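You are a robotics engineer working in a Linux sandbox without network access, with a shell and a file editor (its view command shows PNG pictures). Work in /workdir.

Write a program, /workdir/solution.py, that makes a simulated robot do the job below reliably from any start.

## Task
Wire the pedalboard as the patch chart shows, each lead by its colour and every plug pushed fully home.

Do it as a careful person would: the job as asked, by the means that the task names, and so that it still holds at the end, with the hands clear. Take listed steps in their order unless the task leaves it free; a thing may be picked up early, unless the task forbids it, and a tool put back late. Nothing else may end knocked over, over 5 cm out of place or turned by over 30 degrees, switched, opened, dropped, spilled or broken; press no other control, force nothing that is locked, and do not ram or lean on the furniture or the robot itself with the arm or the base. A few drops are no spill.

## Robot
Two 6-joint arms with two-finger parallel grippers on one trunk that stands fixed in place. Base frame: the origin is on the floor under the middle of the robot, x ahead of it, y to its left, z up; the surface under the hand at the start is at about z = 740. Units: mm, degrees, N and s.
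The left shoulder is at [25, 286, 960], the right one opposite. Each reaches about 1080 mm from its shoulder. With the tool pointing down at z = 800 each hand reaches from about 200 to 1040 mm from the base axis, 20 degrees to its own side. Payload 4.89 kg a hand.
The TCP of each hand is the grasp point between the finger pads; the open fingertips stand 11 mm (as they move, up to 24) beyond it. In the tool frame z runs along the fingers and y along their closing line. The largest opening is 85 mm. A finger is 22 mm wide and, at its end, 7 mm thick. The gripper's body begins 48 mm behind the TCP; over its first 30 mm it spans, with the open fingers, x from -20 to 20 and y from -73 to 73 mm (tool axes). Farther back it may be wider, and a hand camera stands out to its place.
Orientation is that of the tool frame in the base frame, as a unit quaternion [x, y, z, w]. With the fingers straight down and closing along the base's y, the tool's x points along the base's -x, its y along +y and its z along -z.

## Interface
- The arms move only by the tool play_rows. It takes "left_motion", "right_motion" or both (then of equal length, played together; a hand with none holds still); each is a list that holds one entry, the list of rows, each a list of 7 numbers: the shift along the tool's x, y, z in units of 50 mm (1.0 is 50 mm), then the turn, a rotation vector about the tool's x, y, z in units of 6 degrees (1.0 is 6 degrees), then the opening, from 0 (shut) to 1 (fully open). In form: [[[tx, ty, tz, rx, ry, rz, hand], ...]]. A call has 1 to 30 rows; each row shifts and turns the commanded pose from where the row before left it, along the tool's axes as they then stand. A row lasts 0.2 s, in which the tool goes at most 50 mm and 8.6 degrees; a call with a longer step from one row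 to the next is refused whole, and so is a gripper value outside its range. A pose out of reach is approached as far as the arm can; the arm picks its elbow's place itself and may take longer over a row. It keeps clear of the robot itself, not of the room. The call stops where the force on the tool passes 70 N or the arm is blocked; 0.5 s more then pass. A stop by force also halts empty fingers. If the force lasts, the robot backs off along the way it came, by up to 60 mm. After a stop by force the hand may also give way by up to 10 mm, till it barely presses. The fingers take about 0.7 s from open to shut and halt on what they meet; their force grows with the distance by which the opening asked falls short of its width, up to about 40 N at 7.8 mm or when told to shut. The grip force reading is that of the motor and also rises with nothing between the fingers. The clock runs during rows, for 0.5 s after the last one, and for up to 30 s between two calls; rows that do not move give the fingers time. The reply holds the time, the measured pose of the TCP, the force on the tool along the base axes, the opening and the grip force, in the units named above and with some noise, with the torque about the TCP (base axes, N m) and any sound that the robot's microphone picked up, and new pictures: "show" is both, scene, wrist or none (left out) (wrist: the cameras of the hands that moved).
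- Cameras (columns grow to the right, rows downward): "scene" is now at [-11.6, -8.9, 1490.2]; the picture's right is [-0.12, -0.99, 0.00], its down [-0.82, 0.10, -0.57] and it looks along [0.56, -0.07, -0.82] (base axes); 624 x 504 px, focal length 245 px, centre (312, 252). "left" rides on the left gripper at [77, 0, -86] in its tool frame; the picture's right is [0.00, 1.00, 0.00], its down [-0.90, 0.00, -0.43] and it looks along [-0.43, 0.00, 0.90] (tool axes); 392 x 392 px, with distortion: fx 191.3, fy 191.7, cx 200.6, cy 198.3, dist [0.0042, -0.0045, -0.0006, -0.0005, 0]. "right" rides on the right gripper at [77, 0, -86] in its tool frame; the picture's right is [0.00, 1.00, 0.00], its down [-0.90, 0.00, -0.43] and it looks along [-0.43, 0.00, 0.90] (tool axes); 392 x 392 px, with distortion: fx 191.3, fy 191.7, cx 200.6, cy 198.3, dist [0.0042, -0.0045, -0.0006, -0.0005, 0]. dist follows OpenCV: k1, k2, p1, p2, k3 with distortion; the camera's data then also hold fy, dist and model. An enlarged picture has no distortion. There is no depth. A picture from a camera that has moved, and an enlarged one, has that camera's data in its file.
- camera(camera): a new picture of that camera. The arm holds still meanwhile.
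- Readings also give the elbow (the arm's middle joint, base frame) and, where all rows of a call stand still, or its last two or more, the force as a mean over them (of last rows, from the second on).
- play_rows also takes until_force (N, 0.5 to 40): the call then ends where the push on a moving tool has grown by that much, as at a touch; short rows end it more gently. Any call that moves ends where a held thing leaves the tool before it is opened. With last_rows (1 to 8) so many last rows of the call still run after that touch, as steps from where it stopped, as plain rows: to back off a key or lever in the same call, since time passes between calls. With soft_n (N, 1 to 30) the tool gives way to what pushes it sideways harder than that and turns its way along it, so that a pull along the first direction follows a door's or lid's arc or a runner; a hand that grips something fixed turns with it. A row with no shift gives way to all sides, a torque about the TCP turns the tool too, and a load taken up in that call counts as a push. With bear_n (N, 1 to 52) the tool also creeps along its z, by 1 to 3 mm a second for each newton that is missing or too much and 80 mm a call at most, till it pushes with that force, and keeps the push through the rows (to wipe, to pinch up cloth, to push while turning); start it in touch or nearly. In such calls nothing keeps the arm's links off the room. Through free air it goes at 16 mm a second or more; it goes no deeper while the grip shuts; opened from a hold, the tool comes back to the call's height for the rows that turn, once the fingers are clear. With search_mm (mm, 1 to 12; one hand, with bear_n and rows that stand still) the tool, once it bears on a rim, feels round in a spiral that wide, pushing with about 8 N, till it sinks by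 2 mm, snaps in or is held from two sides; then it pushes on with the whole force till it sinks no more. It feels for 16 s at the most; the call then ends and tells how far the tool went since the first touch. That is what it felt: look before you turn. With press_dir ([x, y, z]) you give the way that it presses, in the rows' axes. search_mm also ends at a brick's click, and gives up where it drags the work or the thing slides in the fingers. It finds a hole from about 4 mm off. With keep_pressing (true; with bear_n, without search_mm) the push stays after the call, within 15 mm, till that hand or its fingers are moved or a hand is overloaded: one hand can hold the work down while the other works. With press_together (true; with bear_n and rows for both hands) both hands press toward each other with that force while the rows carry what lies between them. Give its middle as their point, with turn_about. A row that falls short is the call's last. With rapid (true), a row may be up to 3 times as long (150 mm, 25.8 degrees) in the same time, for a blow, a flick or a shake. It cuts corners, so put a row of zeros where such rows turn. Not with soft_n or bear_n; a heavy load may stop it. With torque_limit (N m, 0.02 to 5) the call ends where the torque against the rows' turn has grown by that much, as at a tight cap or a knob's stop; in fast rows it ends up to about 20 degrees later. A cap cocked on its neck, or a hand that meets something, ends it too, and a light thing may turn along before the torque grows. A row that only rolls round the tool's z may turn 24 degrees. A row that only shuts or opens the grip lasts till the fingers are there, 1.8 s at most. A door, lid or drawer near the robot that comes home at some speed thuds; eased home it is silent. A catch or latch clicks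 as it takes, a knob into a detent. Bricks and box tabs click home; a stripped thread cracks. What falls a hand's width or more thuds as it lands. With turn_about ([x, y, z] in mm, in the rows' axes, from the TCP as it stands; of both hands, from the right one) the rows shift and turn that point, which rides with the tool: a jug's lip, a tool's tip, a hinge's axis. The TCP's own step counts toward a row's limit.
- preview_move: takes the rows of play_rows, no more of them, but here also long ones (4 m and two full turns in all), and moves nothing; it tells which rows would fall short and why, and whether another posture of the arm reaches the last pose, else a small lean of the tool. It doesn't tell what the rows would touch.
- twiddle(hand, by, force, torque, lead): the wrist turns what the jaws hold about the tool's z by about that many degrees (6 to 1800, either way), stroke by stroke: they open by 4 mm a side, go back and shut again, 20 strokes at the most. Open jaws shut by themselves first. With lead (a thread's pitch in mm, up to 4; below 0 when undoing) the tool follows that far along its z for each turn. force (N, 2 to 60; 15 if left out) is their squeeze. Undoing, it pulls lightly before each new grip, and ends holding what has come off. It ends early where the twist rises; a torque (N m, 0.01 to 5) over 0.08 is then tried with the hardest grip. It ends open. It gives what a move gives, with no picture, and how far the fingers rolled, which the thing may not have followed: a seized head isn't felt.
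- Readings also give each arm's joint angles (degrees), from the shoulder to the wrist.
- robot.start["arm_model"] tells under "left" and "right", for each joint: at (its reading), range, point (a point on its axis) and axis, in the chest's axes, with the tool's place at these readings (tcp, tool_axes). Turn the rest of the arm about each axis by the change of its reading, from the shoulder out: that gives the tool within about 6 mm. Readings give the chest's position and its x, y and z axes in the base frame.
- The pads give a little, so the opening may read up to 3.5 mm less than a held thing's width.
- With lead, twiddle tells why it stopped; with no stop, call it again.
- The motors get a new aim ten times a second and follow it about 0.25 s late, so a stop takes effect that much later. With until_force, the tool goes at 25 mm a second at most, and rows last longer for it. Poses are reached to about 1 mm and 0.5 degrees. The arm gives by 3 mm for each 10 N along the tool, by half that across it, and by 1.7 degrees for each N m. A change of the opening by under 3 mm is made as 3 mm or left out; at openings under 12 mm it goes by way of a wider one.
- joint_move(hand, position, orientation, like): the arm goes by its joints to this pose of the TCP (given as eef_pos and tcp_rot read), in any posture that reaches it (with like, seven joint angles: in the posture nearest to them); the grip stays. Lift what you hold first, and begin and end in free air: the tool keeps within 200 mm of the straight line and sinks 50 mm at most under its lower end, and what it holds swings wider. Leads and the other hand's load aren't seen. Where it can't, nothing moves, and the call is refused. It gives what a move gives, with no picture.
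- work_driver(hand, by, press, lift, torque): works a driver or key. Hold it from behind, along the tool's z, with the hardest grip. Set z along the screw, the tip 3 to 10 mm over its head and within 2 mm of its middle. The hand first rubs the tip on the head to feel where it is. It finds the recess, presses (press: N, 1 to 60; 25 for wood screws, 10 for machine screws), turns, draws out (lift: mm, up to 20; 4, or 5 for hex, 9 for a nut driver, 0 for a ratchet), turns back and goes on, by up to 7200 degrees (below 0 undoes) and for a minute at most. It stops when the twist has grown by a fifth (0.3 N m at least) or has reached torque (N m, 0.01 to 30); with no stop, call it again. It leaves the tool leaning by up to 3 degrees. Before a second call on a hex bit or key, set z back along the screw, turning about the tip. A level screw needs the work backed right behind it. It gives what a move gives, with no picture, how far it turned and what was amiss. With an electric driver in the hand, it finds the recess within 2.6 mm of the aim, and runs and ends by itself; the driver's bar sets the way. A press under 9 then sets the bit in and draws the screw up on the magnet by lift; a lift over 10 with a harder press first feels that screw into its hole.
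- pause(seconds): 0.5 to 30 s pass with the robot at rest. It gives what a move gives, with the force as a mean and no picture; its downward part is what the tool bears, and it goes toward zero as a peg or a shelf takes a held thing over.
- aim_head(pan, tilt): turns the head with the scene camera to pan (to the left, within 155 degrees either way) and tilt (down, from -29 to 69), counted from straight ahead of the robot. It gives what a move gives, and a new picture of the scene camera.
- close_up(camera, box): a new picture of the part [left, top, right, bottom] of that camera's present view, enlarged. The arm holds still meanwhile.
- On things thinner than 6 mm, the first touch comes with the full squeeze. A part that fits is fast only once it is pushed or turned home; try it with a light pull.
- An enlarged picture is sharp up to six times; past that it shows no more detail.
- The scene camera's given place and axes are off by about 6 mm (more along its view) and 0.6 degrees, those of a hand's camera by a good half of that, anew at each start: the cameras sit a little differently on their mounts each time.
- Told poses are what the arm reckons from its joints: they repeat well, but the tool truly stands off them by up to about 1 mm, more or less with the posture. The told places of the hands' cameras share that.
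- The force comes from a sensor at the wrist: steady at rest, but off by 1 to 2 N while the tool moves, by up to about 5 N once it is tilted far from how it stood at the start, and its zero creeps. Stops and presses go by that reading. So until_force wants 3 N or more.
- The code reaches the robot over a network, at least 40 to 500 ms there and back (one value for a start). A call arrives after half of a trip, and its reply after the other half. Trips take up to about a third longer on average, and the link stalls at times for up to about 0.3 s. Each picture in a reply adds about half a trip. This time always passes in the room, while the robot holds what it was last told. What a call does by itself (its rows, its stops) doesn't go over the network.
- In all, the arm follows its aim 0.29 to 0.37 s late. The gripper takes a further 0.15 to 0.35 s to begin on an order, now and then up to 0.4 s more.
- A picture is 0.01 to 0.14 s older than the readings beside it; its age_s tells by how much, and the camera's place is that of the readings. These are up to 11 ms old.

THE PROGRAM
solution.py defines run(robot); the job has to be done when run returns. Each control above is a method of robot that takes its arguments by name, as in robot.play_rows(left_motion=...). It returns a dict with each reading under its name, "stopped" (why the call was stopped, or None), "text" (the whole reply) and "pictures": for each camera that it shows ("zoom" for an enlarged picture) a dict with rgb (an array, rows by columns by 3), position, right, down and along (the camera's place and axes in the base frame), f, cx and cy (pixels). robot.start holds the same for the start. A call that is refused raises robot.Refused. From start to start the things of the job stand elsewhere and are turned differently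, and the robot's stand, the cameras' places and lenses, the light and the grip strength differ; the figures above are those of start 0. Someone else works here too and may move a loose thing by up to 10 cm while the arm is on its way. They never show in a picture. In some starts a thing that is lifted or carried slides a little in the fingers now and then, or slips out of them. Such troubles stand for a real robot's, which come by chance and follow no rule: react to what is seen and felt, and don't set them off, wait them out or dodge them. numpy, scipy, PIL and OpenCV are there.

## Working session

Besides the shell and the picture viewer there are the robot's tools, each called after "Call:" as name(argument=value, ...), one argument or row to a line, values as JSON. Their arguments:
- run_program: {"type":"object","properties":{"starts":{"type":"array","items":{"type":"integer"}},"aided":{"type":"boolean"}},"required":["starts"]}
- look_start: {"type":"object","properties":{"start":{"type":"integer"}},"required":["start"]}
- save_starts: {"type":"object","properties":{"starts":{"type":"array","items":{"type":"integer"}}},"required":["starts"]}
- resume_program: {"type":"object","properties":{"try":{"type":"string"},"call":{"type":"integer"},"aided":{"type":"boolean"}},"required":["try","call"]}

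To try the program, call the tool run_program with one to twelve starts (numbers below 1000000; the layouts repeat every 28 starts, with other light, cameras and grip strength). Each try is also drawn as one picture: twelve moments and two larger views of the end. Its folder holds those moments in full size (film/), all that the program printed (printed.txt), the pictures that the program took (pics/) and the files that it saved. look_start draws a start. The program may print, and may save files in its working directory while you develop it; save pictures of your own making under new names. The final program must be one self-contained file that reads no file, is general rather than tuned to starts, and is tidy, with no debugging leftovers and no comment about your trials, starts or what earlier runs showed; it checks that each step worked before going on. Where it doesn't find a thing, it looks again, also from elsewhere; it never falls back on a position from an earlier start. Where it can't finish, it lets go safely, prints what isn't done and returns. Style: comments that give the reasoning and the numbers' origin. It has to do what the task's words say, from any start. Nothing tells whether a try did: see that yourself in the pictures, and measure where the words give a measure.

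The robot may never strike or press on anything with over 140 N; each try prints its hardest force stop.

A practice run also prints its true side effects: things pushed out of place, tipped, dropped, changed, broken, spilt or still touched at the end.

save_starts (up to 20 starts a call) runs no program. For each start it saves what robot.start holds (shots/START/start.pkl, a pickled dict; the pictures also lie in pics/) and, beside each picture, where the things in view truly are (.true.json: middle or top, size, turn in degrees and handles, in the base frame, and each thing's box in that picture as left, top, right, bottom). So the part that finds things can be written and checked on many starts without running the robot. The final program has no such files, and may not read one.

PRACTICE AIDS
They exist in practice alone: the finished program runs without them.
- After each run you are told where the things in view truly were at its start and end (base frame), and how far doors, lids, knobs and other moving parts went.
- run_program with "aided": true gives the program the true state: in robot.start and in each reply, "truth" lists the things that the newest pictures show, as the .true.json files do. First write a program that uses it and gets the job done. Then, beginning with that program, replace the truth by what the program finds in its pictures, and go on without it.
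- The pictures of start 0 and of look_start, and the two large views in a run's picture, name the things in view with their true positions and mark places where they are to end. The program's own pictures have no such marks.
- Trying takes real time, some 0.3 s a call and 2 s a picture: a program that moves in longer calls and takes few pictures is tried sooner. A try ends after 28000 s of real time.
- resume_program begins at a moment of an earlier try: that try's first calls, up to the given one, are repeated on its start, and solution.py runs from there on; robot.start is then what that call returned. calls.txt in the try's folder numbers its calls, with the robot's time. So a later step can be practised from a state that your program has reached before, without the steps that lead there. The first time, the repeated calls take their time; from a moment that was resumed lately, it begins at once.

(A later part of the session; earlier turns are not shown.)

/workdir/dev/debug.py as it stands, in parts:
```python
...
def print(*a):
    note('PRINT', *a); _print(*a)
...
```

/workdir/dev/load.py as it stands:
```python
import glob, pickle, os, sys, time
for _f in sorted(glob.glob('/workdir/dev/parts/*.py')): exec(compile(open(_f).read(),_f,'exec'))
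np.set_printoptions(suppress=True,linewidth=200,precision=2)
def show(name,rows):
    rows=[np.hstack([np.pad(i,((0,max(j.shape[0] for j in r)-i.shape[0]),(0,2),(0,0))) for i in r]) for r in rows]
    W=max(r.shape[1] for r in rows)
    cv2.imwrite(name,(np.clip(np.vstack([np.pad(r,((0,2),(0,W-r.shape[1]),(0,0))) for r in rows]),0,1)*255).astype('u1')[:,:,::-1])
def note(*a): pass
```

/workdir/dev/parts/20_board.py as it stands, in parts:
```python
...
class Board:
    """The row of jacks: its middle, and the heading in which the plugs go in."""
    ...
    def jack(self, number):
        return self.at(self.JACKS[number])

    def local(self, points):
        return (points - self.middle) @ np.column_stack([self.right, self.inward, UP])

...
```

```bash
cd /workdir/dev && python res.py 014 22 18 10
```

```text
== 014_start10
 <measure_board -> None>
#29 yellow@[170. -84.]/56/0.79 8 | L10 r5.0 h[-1.8,-0.7,-1.1] h[0.,-0.2,-1.,] dip2.5 h[-0.3,0.1,0.3] j(-0.2,0.7) p33S d30.3 F11.8
#52 yellow@[ 98. -64.]/19/0.86 7 | L5 r0.5 <!! stopped beside the plug.>
#60 yellow@[ 96. -63.]/26/0.81 7 | L5 r0.5 h[-1.4,-0.4,0.1] h[0.,-0.3,0.3] j(-0.0,0.7) p13! d6.8 F-0.2 h[-0.1,0.3,0.1] j(-0.3,0.9) p13! d6.7 F-0.1 <!! the pin did not go into the jack.> <lay down yellow@[152. -90.]/0/1.00>
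#88 yellow@[119. -55.]/14/0.89 7 | L5 r5.0 h[-1.4,-0.3,0.3] h[-0.,-0.1,0.4] j(-0.3,0.7) p13! d6.6 F-0.6 h[-0.1,-0.,-0.1] j(-0.3,0.6) p33S d29.2 F16.1
#114 red@[-47. -90.]/-4/1.22 6 | L2 r5.0 h[-1.3,-0.3,0.2] h[0.2,-0.,,0.3] j(-0.0,0.7) p33S d29.7 F18.8
#133 red@[-91. -81.]/47/1.04 2 | L0 r5.0 h[-1.,-0.9,0.1] h[0.2,-0.1,0.3] j(-0.0,0.8) p13! d11.9 F-3.0 p33S d28.8 F13.7
#153 orange@[ 24. -77.]/1/0.94 1 | L0 r5.0 h[-0.9,-0.3,0.1] h[-0.3,-0.2,0.2] j(-0.4,1.6) p33S d28.5 F14.4
#172 orange@[ 18. -63.]/-38/0.80 3 | L0 r5.0 h[-1.,,0.6,0.2] h[1.,-0.,,0.3] j(-0.1,1.5) p13! d12.5 F-2.9 p33S d29.3 F12.3
#190 blue@[-130. -147.]/-4/1.08 4 | L0 r5.0 E h[-0.9,0.2,0.3] h[0.2,-0.1,0.3] j(0.1,1.3) p33S d29.1 F14.9
#210 blue@[-194. -118.]/57/0.98 9 | L12 r5.0 h[-1.8,-0.9,0.1] h[-0.1,0.1,0.4] j(-0.4,1.1) p33 d30.5 F9.0 p38S d33.2 F12.6 mv[1.1, 3.0, 0.6]
#231 white@[244. -77.]/-41/1.01 5 | L2 r5.0 h[-1.6,0.4,0.3] h[0.4,-0.,,0.5] j(-0.1,0.7) p33S d29.2 F18.7
#250 white@[ 256. -120.]/-58/1.09 0 | L0 r5.0 h[-1.5,0.5,0.3] h[0.4,0.1,0.3] j(-0.5,1.8) p13! d9.9 F1.1 p33S d30.4 F15.4
#274 check -0.9 (-0.0 0.0 0.0 0.0 -0.1 -0.1 -0.0 0.0 0.2 -0.1) <All leads are plugged as the chart shows, and seen fully home.> <cpu 16.3>  t= 573.9
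== 014_start18
 <measure_board -> None>
#30 yellow@[ 124. -103.]/-17/1.02 8 | L12 r5.0 h[-3.4,-0.2,0.1] h[-0.1,-0.1,-0.1] j(-0.8,0.8) p33S d28.6 F21.6
#49 yellow@[ 60. -59.]/5/0.92 7 | L8 r5.0 h[-1.5,0.1,0.3] h[-0.,-0.3,0.4] j(-0.6,0.8) p33S d28.7 F16.8
#68 orange@[ -13. -142.]/48/1.13 1 | L0 r5.0 h[-1.4,0.1,0.3] h[0.4,-0.7,0.3] j(-0.4,1.0) p13! d11.8 F-1.3 p33S d28.7 F13.6
#86 orange@[ 28. -22.]/27/0.84 3 | L25 r4.0 E cov h[3.1,-0.2,-6.5] h[-0.6,-0.2,-6.3] dip7.6 h[-0.5,-0.3,0.7] j(-0.5,2.0) p33S d27.7 F19.0
#108 red@[ -90. -115.]/3/1.04 6 | L5 r5.0 E <!! stopped beside the plug.>
#117 red@[-137. -116.]/3/1.20 2 | L0 r5.0 E cov h[-1.6,-0.3,0.3] h[0.,-0.4,0.4] j(-0.8,0.9) p13! d7.2 F0.4 h[0.,0.5,0.1] j(-1.2,1.0) p13! d7.8 F1.3 <!! the pin did not go into the jack.> <lay down red@[-168. -150.]/0/1.00>
#143 red@[-74. -91.]/6/1.12 6 | L5 r5.0 E cov h[-1.7,-0.3,0.4] <!! stopped with the plug in hand.> <lay down red@[  16. -160.]/0/1.00> mv[5.9, -9.5, 2.3]
#161 red@[-61. -87.]/12/1.14 6 | L5 r5.0 E cov h[-1.5,-0.2,0.1] <!! stopped with the plug in hand.> <lay down red@[  24. -180.]/0/1.00> mv[11.4, -14.9, 4.1]
#179 white@[221. -87.]/12/1.02 5 | L2 r5.0 h[-2.1,-0.4,0.1] h[0.1,-0.3,0.3] j(-0.5,1.0) p33S d28.7 F18.0
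#198 white@[227. -84.]/-55/1.18 0 | L5 r5.0 h[-2.1,-0.1,0.1] h[-0.9,0.1,0.3] j(-0.6,0.4) p33S d30.1 F11.2
#217 blue@[-228.  -65.]/-15/1.09 4 | L0 r5.0 E h[-1.,-0.2,0.3] h[0.2,-0.3,0.4] j(-0.9,0.7) p13! d1.6 F0.6 <search 17.1 stopped in row 3 (right hand): it sank and bears again, or is held from two sides; the commanded p> p33S d29.4 F16.4
#237 blue@[-221.  -77.]/48/1.02 9 | L18 r-0.4 E h[-0.8,0.4,-1.8] h[0.2,-0.2,-1.4] dip2.4 j(-0.5,0.9) p33S d30.9 F9.7
#258 red@[-178. -103.]/36/1.13 2 | L0 r5.0 E cov h[-1.5,0.4,0.2] h[-0.1,-0.3,0.3] j(-1.0,0.6) p33S d28.7 F19.5
#278 red@[-65. -44.]/-5/0.89 6 | L25 r5.0 E cov h[-2.6,-0.3,-0.2] <!! stopped with the plug in hand.> <lay down red@[  48. -180.]/0/1.00>
#294 red@[ 50. -82.]/-38/0.93 6 | L2 r5.0 E cov <!! stopped beside the plug.>
#303 red@[ 53. -90.]/-54/0.96 6 | L5 r5.0 E cov <!! the fingers shut to 3.5 mm.>
#314 red@[ 52. -95.]/-62/0.87 6 | L2 r5.0 E cov h[-3.9,0.4,1.8] <!! stopped with the plug in hand.> <lay down red@[  56. -180.]/0/1.00>
#334 red@[ 45. -99.]/-70/0.83 6 <closer red@[ 45. -99.]/-70/0.83 red@[ 51. -98.]/-67/0.89 gone False> | L5 r5.0 E cov <closer red@[ 51. -98.]/-67/0.89 red@[ 49. -97.]/-70/0.87 gone False> <drag red@[ 51. -98.]/-67/0.89 39.0 Grasp(red@[  14. -110.]/-82/1.00 lean 0 room 5.0 open 16.0 aside 0.0 entry > <!! stopped beside the plug.>
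#347 red@[ 52. -97.]/-60/0.78 6 | L2 r5.0 E cov h[0.6,0.3,2.2] h[2.2,-0.,-0.4] j(-0.5,1.4) p33! d15.7 F1.9 p38! d15.8 F2.3 <press 6 [-9.6  3.6  0.2]> h[-0.9,-0.3,1.,] dip-2.1 j(-0.5,1.2) p13! d5.8 F0.2 h[-0.4,-0.3,0.6] j(-0.3,0.9) p13! d-1.8 F0.2 <search 16.7 stopped in row 3 (right hand): it sank and bears again, or is held from two sides; the commanded p> p33 d24.5 F9.9 p38S d26.3 F8.8
#395 check -0.4 (0.0 0.4 -0.2 0.1 -0.2 0.0 12.1 -0.1 -0.3 0.8) <press 6 [-0.3  0.6  0.2]> p33 d29.3 F13.6 p38 d29.5 F26.8
#413 check -0.7 (0.0 0.4 -0.3 0.1 -0.2 0.0 -0.1 0.0 -0.3 1.0) <All leads are plugged as the chart shows, and seen fully home.> <cpu 17.0>  t= 836.0
== 014_start22
 <measure_board -> None>
#29 yellow@[ 146. -109.]/4/1.00 8 | L0 r-1.0 h[-0.2,0.2,0.8] h[0.1,-0.1,0.7] j(0.1,1.3) p33S d30.0 F13.2
#49 yellow@[ 89. -83.]/72/1.01 7 | L0 r5.0 h[2.7,-0.,-3.2] h[-1.,,0.5,-2.9] dip9.8 h[0.1,-0.2,0.5] j(-0.5,0.3) p33S d29.9 F11.5
#70 red@[-60. -84.]/-4/1.17 6 | L0 r4.5 h[-0.8,0.2,0.8] h[0.2,0.4,0.9] dip-2.2 j(-0.4,0.7) p33S d29.9 F14.4
#89 red@[ -48. -130.]/86/1.14 2 | L0 r1.2 h[2.7,-0.,-3.,] h[-1.4,0.2,-3.,] dip10.4 h[0.6,-0.2,0.9] j(0.1,0.4) p33S d29.3 F16.2
#111 orange@[ -27. -105.]/4/1.09 1 | L0 r5.0 E hNone <!! no plug is seen between the fingers.> <lay down orange@[ -72. -160.]/0/1.00> mv[8.4, -47.0, 9.2] ROUGH mv[9.5, -3.0, 0.0]
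#133 orange@[-102.  -85.]/5/0.91 1 | L0 r5.0 E cov h[-0.4,0.2,-0.1] h[-0.1,0.3,0.,] j(-0.1,0.6) p33S d29.7 F11.3
#153 orange@[-11. -76.]/-22/1.05 3 | L0 r5.0 E h[3.7,0.,0.6] h[0.2,0.2,0.5] j(-0.4,0.9) p33S d29.8 F14.4
#173 white@[181. -95.]/-38/0.85 5 | L0 r-4.5 E <drag white@[180. -94.]/-39/1.03 39.0 Grasp(white@[ 155. -125.]/-39/1.00 lean 0 room 5.0 open 16.0 aside 0.0 en>
#188 blue@[-251.  -54.]/19/0.91 4 | L0 r5.0 h[-0.4,0.5,-0.2] h[-0.2,0.1,-0.,] j(-0.0,0.8) p33S d29.6 F11.5
#207 blue@[-199.  -43.]/33/0.80 9 | nograsp <drag blue@[-198.  -44.]/35/1.03 39.0 Grasp(blue@[-177.  -76.]/30/1.00 lean 0 room 5.0 open 16.0 aside 0.0 entr>
#222 blue@[-203. -121.]/70/0.99 9 | L0 r5.0 h[-0.8,0.1,1.9] h[-0.5,-0.1,2.,] dip-5.3 h[-0.6,0.3,0.2] j(-0.6,0.8) p33S d30.1 F9.4
#243 white@[236. -89.]/-13/1.17 5 | L0 r5.0 h[-1.3,0.2,0.1] h[0.5,0.,-0.2] j(-0.1,0.4) p33S d29.7 F10.3
#262 white@[ 159. -133.]/-104/1.02 0 | L0 r5.0 h[4.,-0.6,-4.8] h[0.9,0.6,-4.7] dip15.7 h[-1.,-0.3,1.7] dip-2.2 j(-0.4,1.0) p33 d30.2 F11.6 p38 d34.1 F12.7 mv[-1.3, 3.8, -1.0] <press 0 [ 7.6 -0.4 -0.3]> p33S d29.9 F12.9
#303 check -0.5 (-0.3 0.0 0.5 -0.0 0.1 -0.1 0.3 0.1 -0.2 -0.0) <All leads are plugged as the chart shows, and seen fully home.> <cpu 14.8>  t= 595.6
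```

View /workdir/runs/014_start22/film.png

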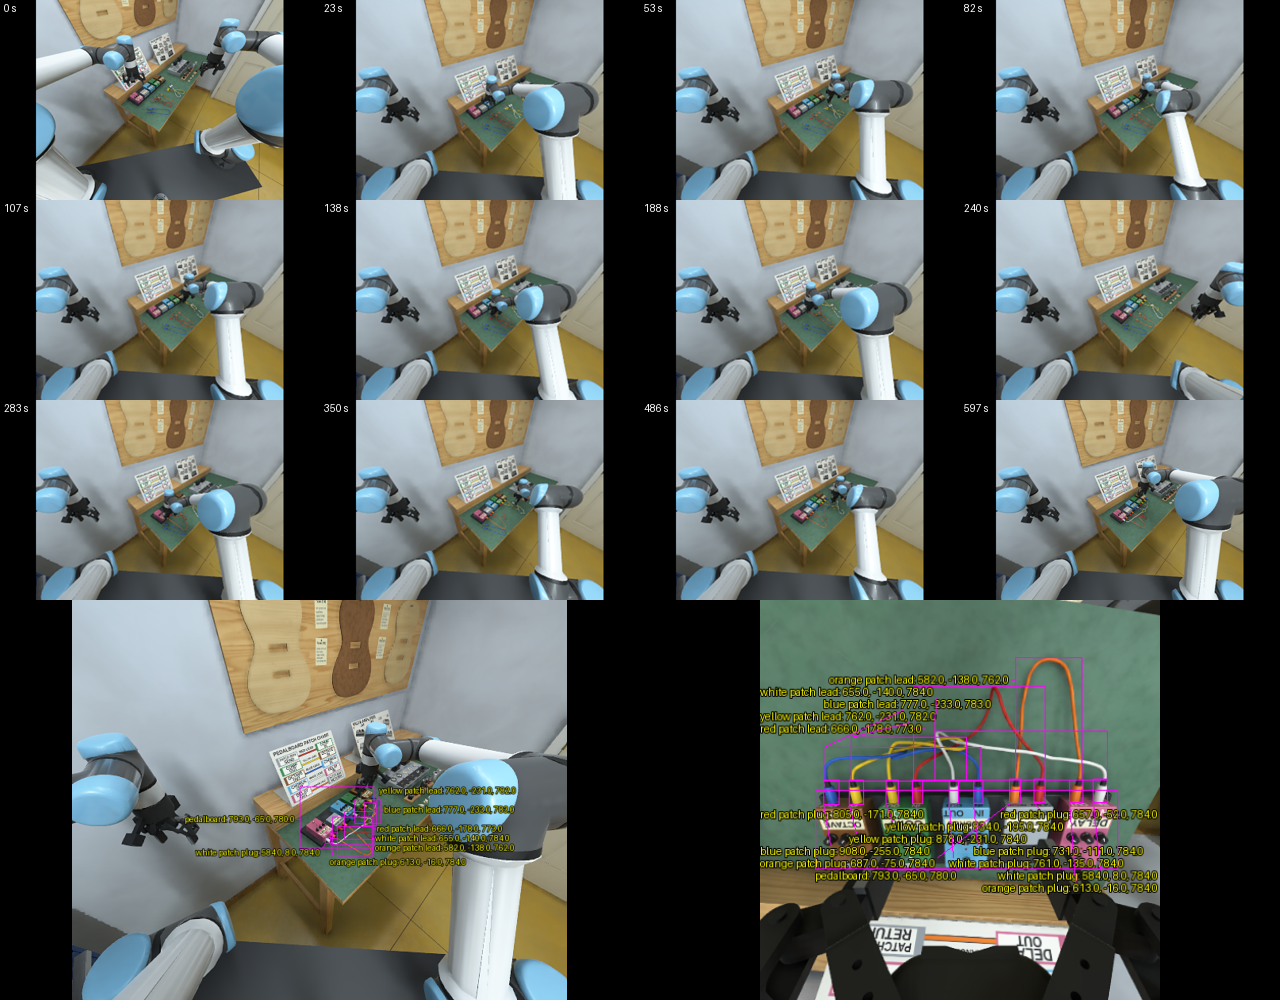

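```bash
cd /workdir/dev && awk '{n=substr($2,2)+0} n>=111 && n<=133' runs/014_start22/log.txt | cut -c1-190; echo; awk '{n=substr($2,2)+0} n>=124 && n<=178' runs/014_start18/log.txt | grep -v "rise<\|travel<" | cut -c1-170; python view.py all 014_22:108:135 014_18:140:180
```

```text
 208.0 #111 moved [ 0.2 -0. ] 0.0 False
 208.0 #111 find_plugs -> (white@[ 231. -112.]/-27/1.12 orange@[ -27. -105.]/4/1.09 orange@[  19. -106.]/0/1.06 blue@[-189. -126.]/34/0.98 blue@[-222. -142.]/29/0.97 white@[ 211. -112.]/-31/
 208.0 #111 choose -> (orange@[ -27. -105.]/4/1.09 1)
 210.4 #112     go:131<travel:871<hover:1104 [ -27.1 -106.7  132. ] F [-1.3  0.4 -0.9] gap 25.2
 210.4 #113 closer orange@[ -27. -105.]/4/1.09 orange@[ -27. -104.]/2/1.04 gone False
 210.4 #113 grasp Grasp(orange@[ -27. -104.]/2/1.04 lean 0 room 5.0 open 24.0 aside 0.0 entry [ 3. -3.  0.]) covered False
 212.0 #114     go:131<travel:871<take:1130 [ -23.3 -105.7   66.9] F [-0.7  0.6 -1.2] gap 0.0
 215.7 #115     go:131<feel:864<take:1131 [ -27.3 -106.    -0.9] F [-1.   0.8 -0.2] gap 0.0
 217.0 #116     grip:150<take:1132<plug_in:1256 [ -27.3 -106.    -0.8] F [-0.8  1.2 -0.3] gap 24.1
 219.6 #117     go:131<feel:864<take:1133 [ -27.4 -105.7  -16.7] F [-1.3  0.7  3.1] gap 24.1
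 221.2 #118     grip:150<take:1136<plug_in:1256 [ -27.3 -106.2  -18. ] F [-1.2  0.5 -0.5] gap 13.9
 221.2 #119 in hand None
 221.2 #119 PRINT Setback: no plug is seen between the fingers.
 222.4 #120     go:131<shift:145<let_go:1348 [ -27.3 -106.2  -18. ] F [-1.2  0.5 -0.6] gap 13.9
 222.4 #120 lay down orange@[ -72. -160.]/0/1.00
 227.1 #121     go:131<let_go:1352<work:1395 [ -67.3 -155.    44.6] F [ 1.   4.4 -2.2] gap 13.9 stopped in row 3 (right hand): the force on the tool changed by as muc
 230.6 #122     go:131<shift:145<lower:888 [ -66.6 -155.3  -15. ] F [ 0.1  3.6 -0.3] gap 13.9 stopped in row 2 (right hand): the force on the tool changed by as muc
 231.9 #123     grip:150<let_go:1355<work:1395 [ -67.1 -155.1  -14.4] F [1.1 4.9 0. ] gap 24.1
 233.7 #124     go:131<shift:145<rise:883 [ -65.8 -153.    96.8] F [  3.5  15.9 -13.1] gap 24.1
 235.4 #125     go:131<travel:871<look_down:950 [  -0.4 -101.6  249.9] F [-1.2  0.5 -0.6] gap 24.1
 239.6 #127     go:131<travel:871<park:876 [   8.7 -510.5  296. ] F [-0.5  0.8 -1.1] gap 24.1
 240.8 #129 moved [  8.4 -47. ] 9.2 True
 243.8 #130     go:131<travel:871<look_down:950 [  -0.2 -100.8  250. ] F [-0.5  1.   0. ] gap 24.1
 243.8 #131 moved [ 9.5 -3. ] 0.0 False
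 245.2 #132     go:131<travel:871<look_down:950 [   0.2 -100.7  250. ] F [-0.4  1.3 -1.2] gap 24.1
 245.2 #133 moved [ 0.  -0.2] 0.1 False
 245.2 #133 find_plugs -> (orange@[-11. -63.]/-10/1.11 white@[ 194. -105.]/-26/1.09 orange@[-102.  -85.]/5/0.91 white@[182. -95.]/-39/0.90 blue@[-251.  -54.]/19/0.89 blue@[-215.  -43.]/24/0.
 245.2 #133 choose -> (orange@[-102.  -85.]/5/0.91 1)

 242.2 #124     grip:150<take:1136<plug_in:1256 [-138.2 -117.4  -18.7] F [-0.1 -0.9  0.5] gap 14.0
 242.2 #125 in hand [-1.6 -0.3  0.3]
 251.4 #126     go:131<feel:864<plug_in:1263 [-114.1  -67.3   61.5] F [ 0.2 -0.9 -0.2] gap 14.0
 254.0 #127     go:131<feel:864<line_up:1180 [-114.4  -53.8   18.6] F [-0.5 -1.3 -0.4] gap 14.0
 254.0 #128 in hand [ 0.  -0.4  0.4]
 254.0 #128 dip -0.9
 254.0 #128 jack 2 seen -0.8 0.9
 255.4 #129     go:131<line_up:1199<enter:1217 [-114.7  -45.5   18.3] F [ 0.1 -1.1  0.1] gap 14.0
 258.3 #130     go:131<shift:145<push:1209 [-114.9  -33.5   18.3] F [-0.4 -0.4  0.8] gap 13.5 stopped in row 12 (right hand): the force on the tool changed by as mu
 258.3 #130 push 13.0 False snapped False depth 7.2 force 0.4
 259.8 #131     go:131<shift:145<enter:1226 [-115.   -51.7   18.1] F [-0.3 -0.7 -0.6] gap 13.5
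 260.8 #132     go:131<feel:864<line_up:1180 [-114.   -53.8   17.9] F [-0.4 -0.9 -0.8] gap 13.5
 260.8 #133 in hand [0.  0.5 0.1]
 260.8 #133 dip -0.3
 260.8 #133 jack 2 seen -1.2 1.0
 262.2 #134     go:131<line_up:1199<enter:1217 [-115.2  -44.4   18.2] F [-0.6 -1.2 -0.7] gap 13.5
 265.3 #135     go:131<shift:145<push:1209 [-114.9  -33.    18.5] F [ 0.1 -1.3  0.7] gap 13.5 stopped in row 12 (right hand): the force on the tool changed by as mu
 265.3 #135 push 13.0 False snapped False depth 7.8 force 1.3
 266.8 #136     go:131<shift:145<enter:1226 [-115.2  -50.9   17.4] F [-0.4 -1.3 -1. ] gap 14.0
 266.8 #136 PRINT Setback: the pin did not go into the jack.
 268.8 #137     go:131<shift:145<let_go:1348 [-115.1  -79.9   17.9] F [-0.8 -0.3 -0.4] gap 14.0
 268.8 #137 lay down red@[-168. -150.]/0/1.00
 273.4 #138     go:131<let_go:1352<work:1395 [-168.4 -149.3   50.7] F [-0.  -0.7 -0.6] gap 13.5
 277.0 #139     go:131<shift:145<lower:888 [-168.9 -149.7  -18.2] F [-0.1 -1.4  0. ] gap 13.5
 278.4 #140     grip:150<let_go:1355<work:1395 [-168.9 -149.7  -18.2] F [-0.3 -1.3  0.1] gap 23.2
 280.2 #141     go:131<shift:145<rise:883 [-168.4 -147.4  100.6] F [-0.2 -0.9 -0.8] gap 23.2
 282.3 #142     go:131<travel:871<look_down:950 [  -0.3 -100.3  249.3] F [-0.4 -0.3 -0.6] gap 23.2
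 282.3 #143 moved [-0.2 -0. ] 0.0 False
 282.3 #143 find_plugs -> (red@[-169. -144.]/25/1.18 red@[-74. -91.]/6/1.12 blue@[-203. -113.]/-9/1.07 blue@[-250. -104.]/-8/1.06 white@[246. -87.]/18/0.97 white@[288. -7
 282.3 #143 choose -> (red@[-74. -91.]/6/1.12 6)
 284.4 #144     go:131<travel:871<hover:1104 [ -73.2 -108.3  132.1] F [ 0.1 -0.9 -0.1] gap 23.2
 284.4 #145 closer red@[-74. -91.]/6/1.12 red@[-75. -91.]/5/1.12 gone False
 284.4 #145 grasp Grasp(red@[-75. -91.]/5/1.12 lean 5 room 5.0 open 24.0 aside 0.0 entry [-1.  8.  0.]) covered True
 285.9 #146     go:131<travel:871<take:1130 [-80.6 -96.8  67.3] F [-0.5 -0.8 -0.4] gap 0.0
 289.8 #147     go:131<feel:864<take:1131 [-74.8 -96.   -0.6] F [-0.  -0.8 -0.5] gap 0.0
 291.4 #148     grip:150<take:1132<plug_in:1256 [-74.2 -96.5  -0.6] F [-0.1 -0.8 -0.3] gap 24.0
 294.0 #149     go:131<feel:864<take:1133 [-74.4 -95.2 -17.5] F [-0.6 -0.4 -0.5] gap 24.0
 295.6 #150     grip:150<take:1136<plug_in:1256 [-74.4 -95.2 -17.7] F [-0.4 -0.2 -0.1] gap 14.0
 295.6 #151 in hand [-1.7 -0.3  0.4]
 305.1 #152     go:131<feel:864<plug_in:1263 [  4.9 -93.1  60.3] F [-6.4  1.4 -2.4] gap 14.0 stopped in row 6 (right hand): the force on the tool changed by as muc
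 305.1 #152 PRINT Setback: stopped with the plug in hand.
 306.1 #153     go:131<shift:145<let_go:1348 [  4.9 -93.   60.7] F [-5.9  1.3 -2.3] gap 14.0
 306.1 #153 lay down red@[  16. -160.]/0/1.00
 307.8 #154     go:131<let_go:1352<work:1395 [   2.3 -104.7   57.4] F [-6.9  2.2 -2.4] gap 14.0 stopped in row 1 (right hand): the force on the tool changed by as muc
 311.5 #155     go:131<shift:145<lower:888 [   2.5 -104.4   -7. ] F [-4.6  0.9  0.3] gap 14.0 stopped in row 2 (right hand): the force on the tool changed by as muc
 313.3 #156     grip:150<let_go:1355<work:1395 [   2.1 -104.    -6.3] F [-2.8  0.6  0.4] gap 24.8
 315.8 #157     go:131<shift:145<rise:883 [   0.9 -112.4   95.4] F [ -8.7   9.  -10.3] gap 24.5
 317.4 #158     go:131<travel:871<look_down:950 [  -1.4 -102.6  250. ] F [-0.1 -0.4 -0.2] gap 24.0
 317.4 #159 moved [ 5.9 -9.5] 2.3 False
 318.7 #160     go:131<travel:871<look_down:950 [  -1.4 -101.7  250.7] F [ 0.1 -0.3 -0.1] gap 24.0
 318.7 #161 moved [-0.2  0. ] -0.0 False
 318.7 #161 find_plugs -> (red@[-172. -125.]/44/1.15 red@[-61. -87.]/12/1.14 blue@[-259.  -84.]/-11/1.08 blue@[-212.  -95.]/-11/1.04 white@[237. -87.]/15/0.97 white@[280.
 318.7 #161 choose -> (red@[-61. -87.]/12/1.14 6)
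 320.9 #162     go:131<travel:871<hover:1104 [ -57.8 -105.3  132.2] F [-0.4 -0.9 -0.1] gap 24.0
 320.9 #163 closer red@[-61. -87.]/12/1.14 red@[-62. -87.]/13/1.10 gone False
 320.9 #163 grasp Grasp(red@[-62. -87.]/13/1.10 lean 5 room 5.0 open 24.0 aside 0.0 entry [-1. 14.  0.]) covered True
 322.4 #164     go:131<travel:871<take:1130 [-69.7 -88.9  67.1] F [ 0.1 -1.3  0.1] gap 0.0
 326.5 #165     go:131<feel:864<take:1131 [-60.2 -92.1  -1.1] F [-0.4 -0.9 -0.3] gap 0.0
 328.1 #166     grip:150<take:1132<plug_in:1256 [-60.2 -92.1  -1. ] F [-0.5 -0.7 -0.2] gap 24.0
 330.7 #167     go:131<feel:864<take:1133 [-60.3 -91.1 -18.6] F [-0.7 -0.6  0. ] gap 24.0
 332.3 #168     grip:150<take:1136<plug_in:1256 [-60.6 -91.  -18.6] F [-0.8 -0.7  0.2] gap 14.0
 332.3 #169 in hand [-1.5 -0.2  0.1]
 341.4 #170     go:131<feel:864<plug_in:1263 [ 13.  -91.4  58.8] F [-6.   1.  -1.5] gap 14.0 stopped in row 6 (right hand): the force on the tool changed by as muc
 341.4 #170 PRINT Setback: stopped with the plug in hand.
 342.4 #171     go:131<shift:145<let_go:1348 [ 12.7 -91.4  58.9] F [-6.   1.1 -1.9] gap 14.0
 342.4 #171 lay down red@[  24. -180.]/0/1.00
 344.1 #172     go:131<let_go:1352<work:1395 [   9.1 -103.4   57.2] F [-5.9  1.7 -1.8] gap 14.0 stopped in row 1 (right hand): the force on the tool changed by as muc
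 347.5 #173     go:131<shift:145<lower:888 [   9.6 -102.9    0.2] F [-4.3  0.2  0.2] gap 14.0 stopped in row 2 (right hand): the force on the tool changed by as muc
 349.4 #174     grip:150<let_go:1355<work:1395 [   9.  -102.9    0.5] F [-3.   0.3  0.6] gap 24.8
 351.8 #175     go:131<shift:145<rise:883 [   8.3 -111.2   94.3] F [-7.3  7.5 -9.8] gap 24.0
 353.5 #176     go:131<travel:871<look_down:950 [   0.3 -102.1  249.4] F [-0.5 -0.9 -0.3] gap 24.0
 353.5 #177 moved [ 11.4 -14.9] 4.1 False
 354.8 #178     go:131<travel:871<look_down:950 [   0.7 -102.   248.8] F [ 0.3 -0.8 -0.2] gap 24.0
```

View /workdir/dev/t.png

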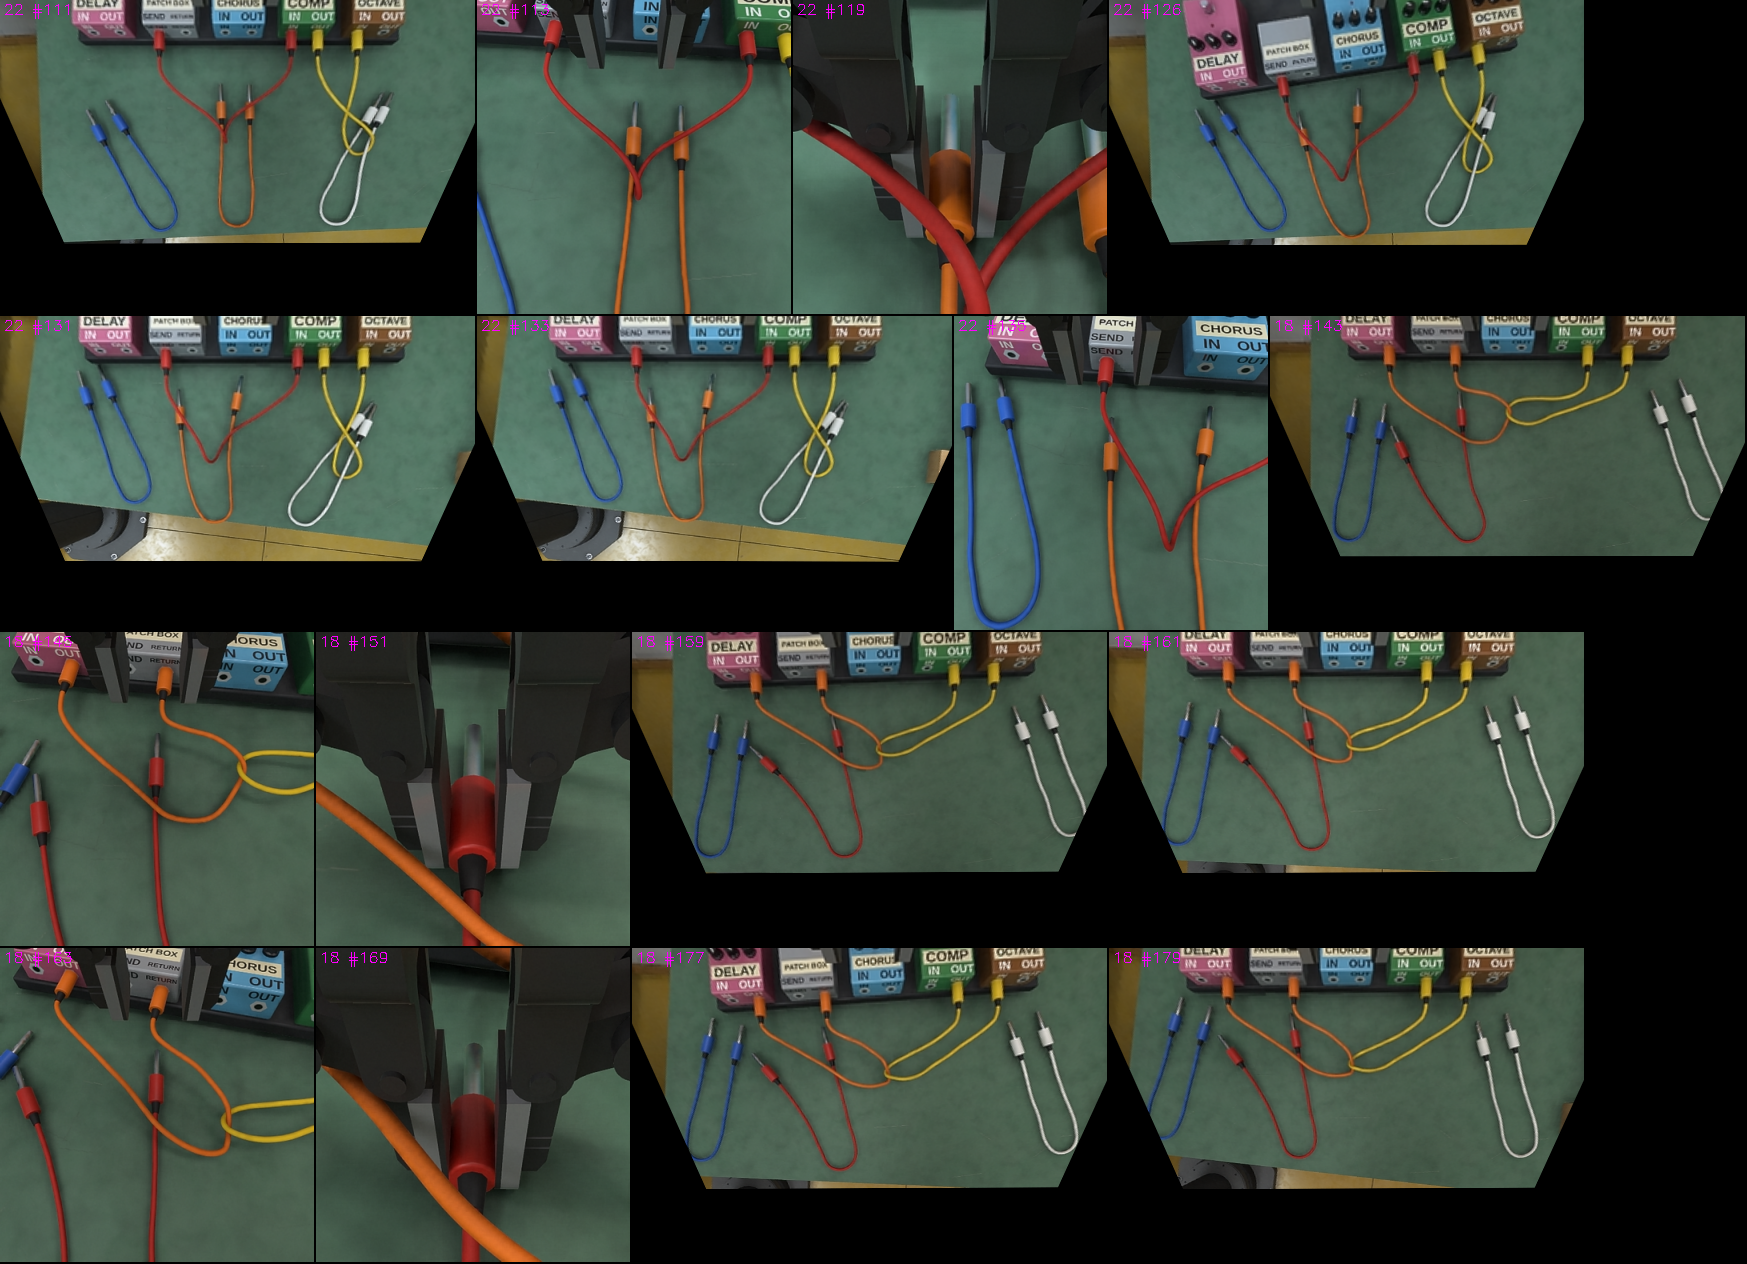

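```bash
cd /workdir/dev && python res.py 014 1 2 7 8 12 | cut -c1-230; cat > t_ins.py <<'EOF'
exec(open("view.py").read().split("if __name__")[0])
import re
for d in sorted(glob.glob('/workdir/runs/%s_start*'%sys.argv[1])):
    T=open(d+'/log.txt').read()
    P=[(int(n),ok,float(dp)) for n,ok,dp in re.findall(r'#(\d+) push 13.0 (\w+) snapped \w+ depth (\S+)',T)]
    J={int(n):int(j) for n,j in re.findall(r'#(\d+) jack (\d) seen',T)}
    L=pickle.load(open(d+'/log.pkl','rb'))
    for n,ok,dp in P:
        if n-2 not in J: continue
        e=L[n-3]; tr=e['reply'].get('truth')
        if not tr: continue
        tcp0=np.array(L[n-4]['reply']['right_eef_pos']); tcp1=np.array(L[n-1]['reply']['right_eef_pos']); tcpa=np.array(L[n-2]['reply']['right_eef_pos'])
        b=Board(*e['state'][:2])
        t=min([t for t in tr if 'plug' in t['name']],key=lambda t:np.linalg.norm(t['centre']-tcp0))
        # final seat of it
        later=[x for x in L[n:] if x['reply'].get('truth') and 'look_down' in ' '.join(x['where'])]
        s=min([u for u in later[0]['reply']['truth'] if u['name']==t['name']],key=lambda u:np.linalg.norm(u['centre']-b.jack(J[n-2])))
        off=b.local(np.array(t['centre'])+tcpa-tcp0)-b.local(np.array(s['centre']))
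        if ok=='False' and dp<9.5 or abs(off[0])>1.2 or abs(off[2])>1.2: print(d[-7:],n,ok,dp,'off',off.round(1),'tilt',t['tilt'],'yaw',(t['yaw']-(b.heading-90)+90)%180-90 )
EOF
timeout 500 python t_ins.py 014
```

```text
== 014_start1
 <measure_board -> None>
#29 yellow@[107. -91.]/-10/1.09 8 | L0 r5.0 h[-1.9,-0.4,0.,] h[0.1,-0.1,0.,] j(-1.0,0.2) p33S d29.2 F13.1
#48 yellow@[ 58. -75.]/35/1.06 7 | L0 r5.0 h[-1.4,-0.6,0.1] h[0.5,-0.4,0.1] j(-0.3,0.5) p33S d29.4 F12.5
#67 orange@[-40. -78.]/0/1.08 1 | L0 r5.0 h[-1.2,0.,,0.1] h[0.,-0.4,-0.,] j(0.1,0.6) p33S d28.9 F14.0
#86 orange@[  4. -73.]/-38/1.15 3 | L0 r5.0 h[-0.8,0.1,0.,] h[-1.,-0.3,0.,] j(-0.1,0.2) p33S d28.6 F14.3
#105 red@[ -76. -126.]/4/1.21 6 | L0 r5.0 E cov h[-1.,-0.4,0.,] h[0.1,-0.3,0.1] j(-0.0,0.1) p33S d29.3 F16.0
#125 red@[-115. -129.]/66/1.12 2 | L0 r5.0 E cov h[-1.2,-0.4,0.1] h[0.3,-0.2,0.2] j(-0.6,0.7) p33S d29.1 F15.4
#145 blue@[-160. -107.]/-0/1.08 4 <closer blue@[-160. -107.]/-0/1.08 blue@[-162. -106.]/-2/0.62 gone False> | L0 r5.0 E cov h[-0.6,-0.4,0.1] h[0.2,-0.3,0.3] j(-0.7,0.6) p33S d29.2 F13.9
#165 blue@[-214.  -93.]/50/1.01 9 | L0 r5.0 h[-1.6,-0.6,0.1] h[1.1,-0.3,1.,] dip-2.9 h[0.,-0.,,0.2] j(-0.3,0.3) p33S d29.6 F13.5
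#186 white@[214. -75.]/-19/1.25 5 | L0 r5.0 E h[-2.4,-0.1,0.,] h[0.3,-0.1,-0.1] j(-0.4,0.4) p33S d28.9 F12.9
#206 white@[ 247. -100.]/-49/1.16 0 | L0 r5.0 h[-1.9,0.8,-0.,] h[-0.3,-0.1,0.1] j(-0.4,0.4) p33S d29.0 F15.7
#231 check -0.3 (0.0 -0.0 0.0 0.0 0.0 0.0 -0.0 -0.0 0.1 -0.0) <All leads are plugged as the chart shows, and seen fully home.> <cpu 9.8>  t= 493.2
== 014_start2
 <measure_board -> None>
#29 yellow@[ 83. -78.]/8/1.02 8 | L5 r5.0 h[-1.7,0.2,0.2] h[-0.3,-0.1,0.4] j(-0.5,1.7) p33S d28.9 F13.4
#52 yellow@[ 32. -76.]/42/1.02 7 | L0 r5.0 h[-0.8,0.,,0.3] h[0.2,0.4,0.2] j(-0.6,1.6) p33S d28.7 F13.3
#71 orange@[-51. -64.]/-0/1.06 1 | L0 r5.0 h[-0.8,0.3,0.2] h[0.3,-0.1,0.4] j(-0.5,1.6) p13! d10.1 F1.3 p33S d29.2 F19.7
#89 orange@[ -7. -62.]/-34/1.05 3 | L0 r5.0 h[-0.6,0.5,0.2] h[-0.1,0.3,0.3] j(-0.3,1.5) p33S d29.2 F14.9
#108 red@[ -82. -127.]/4/1.17 6 | L0 r5.0 E cov h[-0.7,0.5,0.2] h[0.,0.3,0.3] j(-0.5,1.4) p33S d29.1 F19.8
#128 red@[-124. -132.]/69/1.10 2 | L0 r5.0 E cov h[-1.3,0.2,0.4] h[0.4,0.,1.6] dip-4.2 h[-0.4,0.,-0.1] j(-0.4,1.9) p33S d28.4 F15.6
#150 white@[ 158. -139.]/-4/1.08 5 | L0 r5.0 E h[-1.9,0.2,0.6] h[-0.2,-0.1,0.3] j(-0.1,1.8) p33S d28.9 F11.7
#170 white@[ 193. -131.]/-96/1.12 0 | L0 r5.0 h[-0.9,0.7,0.2] h[0.4,0.1,0.4] j(-0.4,1.5) p33S d29.2 F14.9
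#189 blue@[-187.  -79.]/-6/1.01 4 | L0 r5.0 E cov h[-1.1,0.2,0.3] h[0.5,0.1,0.4] j(-0.3,1.4) p33S d29.3 F19.4
#209 blue@[-221.  -77.]/39/0.99 9 | L10 r5.0 E h[-2.8,0.,,0.2] h[-0.,,0.,,0.6] j(-0.4,1.5) p33S d28.9 F12.2
#235 check -0.7 (-0.1 0.1 0.1 0.1 -0.1 -0.0 0.0 -0.1 -0.0 0.3) <All leads are plugged as the chart shows, and seen fully home.> <cpu 12.1>  t= 567.0
== 014_start7
 <measure_board -> None>
#29 yellow@[112. -90.]/-15/0.93 8 | L8 r5.0 h[-1.7,1.4,0.3] h[0.1,1.,0.4] j(-0.2,0.9) p33S d29.0 F15.8
#48 yellow@[ 67. -69.]/28/0.90 7 | L0 r5.0 h[-1.7,0.6,0.3] h[-0.5,0.9,0.4] j(-0.1,0.8) p33S d29.1 F21.6
#67 orange@[ -41. -102.]/-14/1.01 1 | L0 r5.0 h[-0.9,1.1,0.3] h[0.3,0.9,0.4] j(-0.4,1.3) p13! d0.6 F-0.6 <search 17.1 stopped in row 3 (right hand): it sank and bears again, or is held from two sides; the commanded p> p33S d30.9 F
#92 orange@[   8. -111.]/-43/1.02 3 | L0 r5.0 E h[-0.8,1.3,0.2] h[0.8,1.1,0.2] j(-0.3,0.8) p33S d28.6 F16.2
#116 red@[-130. -120.]/-4/1.20 6 | L0 r3.0 E h[-1.3,1.1,0.1] h[-0.2,0.8,0.6] j(-0.0,0.8) p13! d7.9 F0.0 h[0.5,0.2,-0.1] j(-0.4,0.8) p33S d29.2 F12.9
#141 red@[ -77. -133.]/78/1.09 2 | L0 r5.0 E cov h[-4.6,0.1,-0.2] h[-0.5,0.7,-0.2] j(-0.2,0.7) p33 d26.7 F17.6 p38! d30.3 F-3.7 mv[-1.1, 2.8, -0.7] <press 2 [10.1 -0.2  0.2]> p33S d29.4 F15.1
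#176 white@[ 182. -107.]/-20/0.82 5 <closer white@[ 182. -107.]/-20/0.82 white@[ 182. -106.]/-23/0.84 gone False> | L0 r5.0 E h[-1.9,1.3,0.3] h[0.5,0.8,0.3] j(-0.3,1.1) p13! d5.5 F-0.5 h[-0.1,0.4,0.1] j(-0.6,1.1) p13! d2.9 F-0.9 <
#201 white@[ 227. -142.]/-56/1.16 0 | L0 r5.0 h[-1.7,0.8,0.1] h[1.4,1.,1.1] dip-3.1 h[-0.1,-0.3,0.,] j(-0.3,0.7) p33S d30.2 F9.4
#222 blue@[-215. -141.]/-22/1.07 4 | L0 r5.0 E h[-1.1,1.1,0.3] h[0.,0.9,0.4] j(0.2,1.2) p13! d7.0 F-0.0 h[0.1,0.5,-0.,] j(0.0,1.3) p33S d28.7 F15.5
#247 blue@[-243. -110.]/57/1.05 9 | L10 r5.0 E h[-2.6,0.2,0.3] h[-0.8,1.,,0.8] j(-0.4,0.9) p33S d28.5 F14.2
#273 check -0.3 (0.1 0.0 -0.1 -0.0 -0.2 0.1 -0.1 -0.0 0.0 0.0) <All leads are plugged as the chart shows, and seen fully home.> <cpu 14.1>  t= 543.4
== 014_start8
 <measure_board -> None>
#29 yellow@[ 113. -117.]/-10/1.04 7 | L15 r5.0 h[-4.5,0.9,0.2] h[-0.2,1.4,0.4] j(-1.0,0.7) p33S d28.5 F18.8
#48 yellow@[203. -72.]/-33/0.92 8 | L18 r0.0 h[-2.8,1.3,0.2] h[0.2,1.5,0.1] j(-0.9,0.5) p33S d28.7 F14.8
#68 red@[-38. -78.]/1/1.09 6 | L12 r5.0 h[-3.3,1.3,-0.,] h[-0.2,1.5,0.3] j(0.0,0.7) p33S d28.7 F16.3
#87 red@[-84. -73.]/42/1.06 2 | L8 r5.0 h[-2.9,1.8,0.2] h[-0.1,1.6,0.7] j(-0.6,1.2) p33S d29.9 F12.5
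#106 orange@[  16. -112.]/3/1.10 1 | L10 r5.0 E h[-2.3,1.3,0.2] h[-0.1,1.1,0.5] j(-0.2,1.2) p33S d30.4 F9.6
#126 orange@[101. -49.]/-59/0.99 3 | nograsp <drag orange@[101. -50.]/-59/1.08 39.0 Grasp(orange@[ 68. -70.]/-59/1.00 lean 0 room 5.0 open 16.0 aside 0.0 en>
#141 orange@[ 27. -36.]/-34/0.93 3 | L10 r5.0 h[-2.,,1.1,0.1] h[0.6,1.3,0.2] j(-0.4,0.7) p33S d29.4 F16.5
#160 blue@[-150. -134.]/-5/1.06 4 | L10 r5.0 cov h[-3.1,1.2,0.2] h[-0.2,1.3,0.3] j(-0.5,0.5) p33S d28.9 F16.5
#179 blue@[-193. -123.]/61/0.95 9 | L20 r5.0 h[-3.2,0.9,0.3] h[-1.,,1.3,0.6] j(-0.6,0.6) p33S d30.1 F13.1
#198 white@[ 235. -111.]/11/0.99 5 | L10 r5.0 h[-3.5,1.,,0.3] h[-0.3,1.3,0.4] j(-0.6,0.6) p33S d29.7 F13.8
#217 white@[ 260. -103.]/-53/1.11 0 | L10 r5.0 h[-3.2,0.6,0.,] h[0.1,1.4,0.5] j(-0.5,1.1) p33S d30.5 F13.4
#242 check -1.1 (-0.3 1.0 0.2 0.0 -0.2 -0.3 0.0 0.6 0.0 -0.0) <All leads are plugged as the chart shows, and seen fully home.> <cpu 10.9>  t= 507.9
== 014_start12
 <measure_board -> None>
#29 yellow@[  84. -103.]/21/1.03 8 | L2 r5.0 h[-1.2,1.6,0.,] h[-0.4,1.6,-0.1] j(-0.7,0.9) p33S d28.6 F18.0
#48 yellow@[  31. -107.]/38/1.05 7 | L0 r5.0 h[-1.7,1.4,0.3] h[-0.8,1.5,0.5] j(-1.0,0.8) p33S d28.7 F21.9
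#67 orange@[-66. -97.]/1/1.09 1 | L0 r5.0 h[-0.5,1.6,0.3] h[0.4,1.5,0.4] j(-1.0,1.0) p33S d29.3 F16.9
#86 orange@[-20. -90.]/-45/1.11 3 | L0 r5.0 h[-0.8,1.,,0.2] h[0.4,1.6,0.1] j(-0.5,0.9) p13! d5.1 F0.6 h[0.2,-0.1,0.,] j(-0.5,0.9) p33S d29.1 F20.0
#110 red@[-108.  -96.]/-8/1.16 6 | L0 r5.0 E h[-0.8,1.6,0.2] h[0.2,1.5,0.2] j(-0.8,0.4) p33S d29.0 F19.4
#130 red@[-161.  -48.]/41/1.09 2 | L10 r5.0 E cov h[0.7,1.4,-2.1] h[-1.,,1.4,-1.9] dip4.6 h[0.3,0.1,-0.,] j(-1.0,0.8) p33S d29.2 F16.3
#152 white@[208. -83.]/-21/1.16 5 | L0 r5.0 h[-1.6,1.6,-0.2] h[0.5,1.4,0.,] j(-0.8,1.1) p33S d29.4 F10.8
#171 white@[ 176. -132.]/-83/0.85 0 | L0 r5.0 E h[-4.5,0.9,2.3] h[3.6,1.3,-0.6] dip2.7 h[-0.7,0.,,0.2] j(-1.1,1.3) p33S d30.5 F11.7
#193 blue@[-317.  -13.]/16/0.93 4 | L0 r5.0 E h[-0.9,1.4,0.2] h[-0.9,1.5,0.1] j(-0.9,0.2) p33S d28.7 F16.1
#215 blue@[-226.  -28.]/40/1.03 9 | nograsp <drag blue@[-227.  -27.]/40/1.11 69.0 Grasp(blue@[-186.  -82.]/30/1.00 lean 0 room 5.0 open 16.0 aside 0.0 entr>
#230 blue@[-252. -120.]/55/1.06 9 | L5 r5.0 E h[-1.6,1.2,1.,] h[-0.,,1.8,1.1] dip-2.5 h[-0.2,0.,-0.2] j(-1.0,0.5) p33S d28.8 F15.3
#258 check -0.4 (0.1 0.1 -0.0 -0.0 -0.1 0.0 0.1 -0.0 -0.0 0.1) <All leads are plugged as the chart shows, and seen fully home.> <cpu 12.3>  t= 561.4
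start10 73 False 6.8 off [-57.3 -32.2  -0.2] tilt 90 yaw -0.22897127746847445
start10 78 False 6.7 off [-57.5 -32.4   0. ] tilt 90 yaw 0.7710287225315255
start10 100 False 6.6 off [ -0.3 -33.    0.7] tilt 90 yaw -0.22897127746847445
start12 41 True 12.6 off [ -0.3 -32.4  -1.3] tilt 90 yaw -0.02532834651515259
start12 98 False 5.1 off [ -0.4 -32.8  -0.9] tilt 90 yaw -0.02532834651515259
start12 123 True 10.5 off [ -1.4 -33.2  -0.3] tilt 90 yaw -0.02532834651515259
start18 130 False 7.2 off [-37.7  47.2  36.7] tilt 91 yaw -0.09758527089302049
start18 135 False 7.8 off [-38.   47.6  36.3] tilt 90 yaw -0.09758527089302049
start18 230 False 1.6 off [ -0.5 -32.7  -0.2] tilt 90 yaw -0.27980679095512073
start18 360 True 12.5 off [  0.2 -20.7   7.8] tilt 82 yaw -0.6567472705522448
start18 375 False 5.8 off [  0.2 -17.2  -1.3] tilt 93 yaw 1.965815636435778
start18 380 False -1.8 off [ -0.1 -17.9  -2.8] tilt 93 yaw 2.965815636435778
start22 276 True 12.1 off [  1.7 -37.    2.7] tilt 91 yaw 0.10765876808449093
_start7 79 False 0.6 off [  0.2 -35.2  -0. ] tilt 90 yaw 0.07063474313088136
_start7 129 False 7.9 off [ -0.2 -33.1  -0.2] tilt 91 yaw 0.37218869299920243
_start7 154 True 10.5 off [  1.8 -34.6  -0.3] tilt 90 yaw -0.6278113070007976
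_start7 189 False 5.5 off [ -0.2 -32.6  -0.2] tilt 90 yaw -0.023935018413709486
_start7 194 False 2.9 off [ -0.3 -34.2   0.1] tilt 89 yaw -0.023935018413709486
_start7 235 False 7.0 off [  0.8 -32.   -0.2] tilt 91 yaw 0.20243079333062042
```

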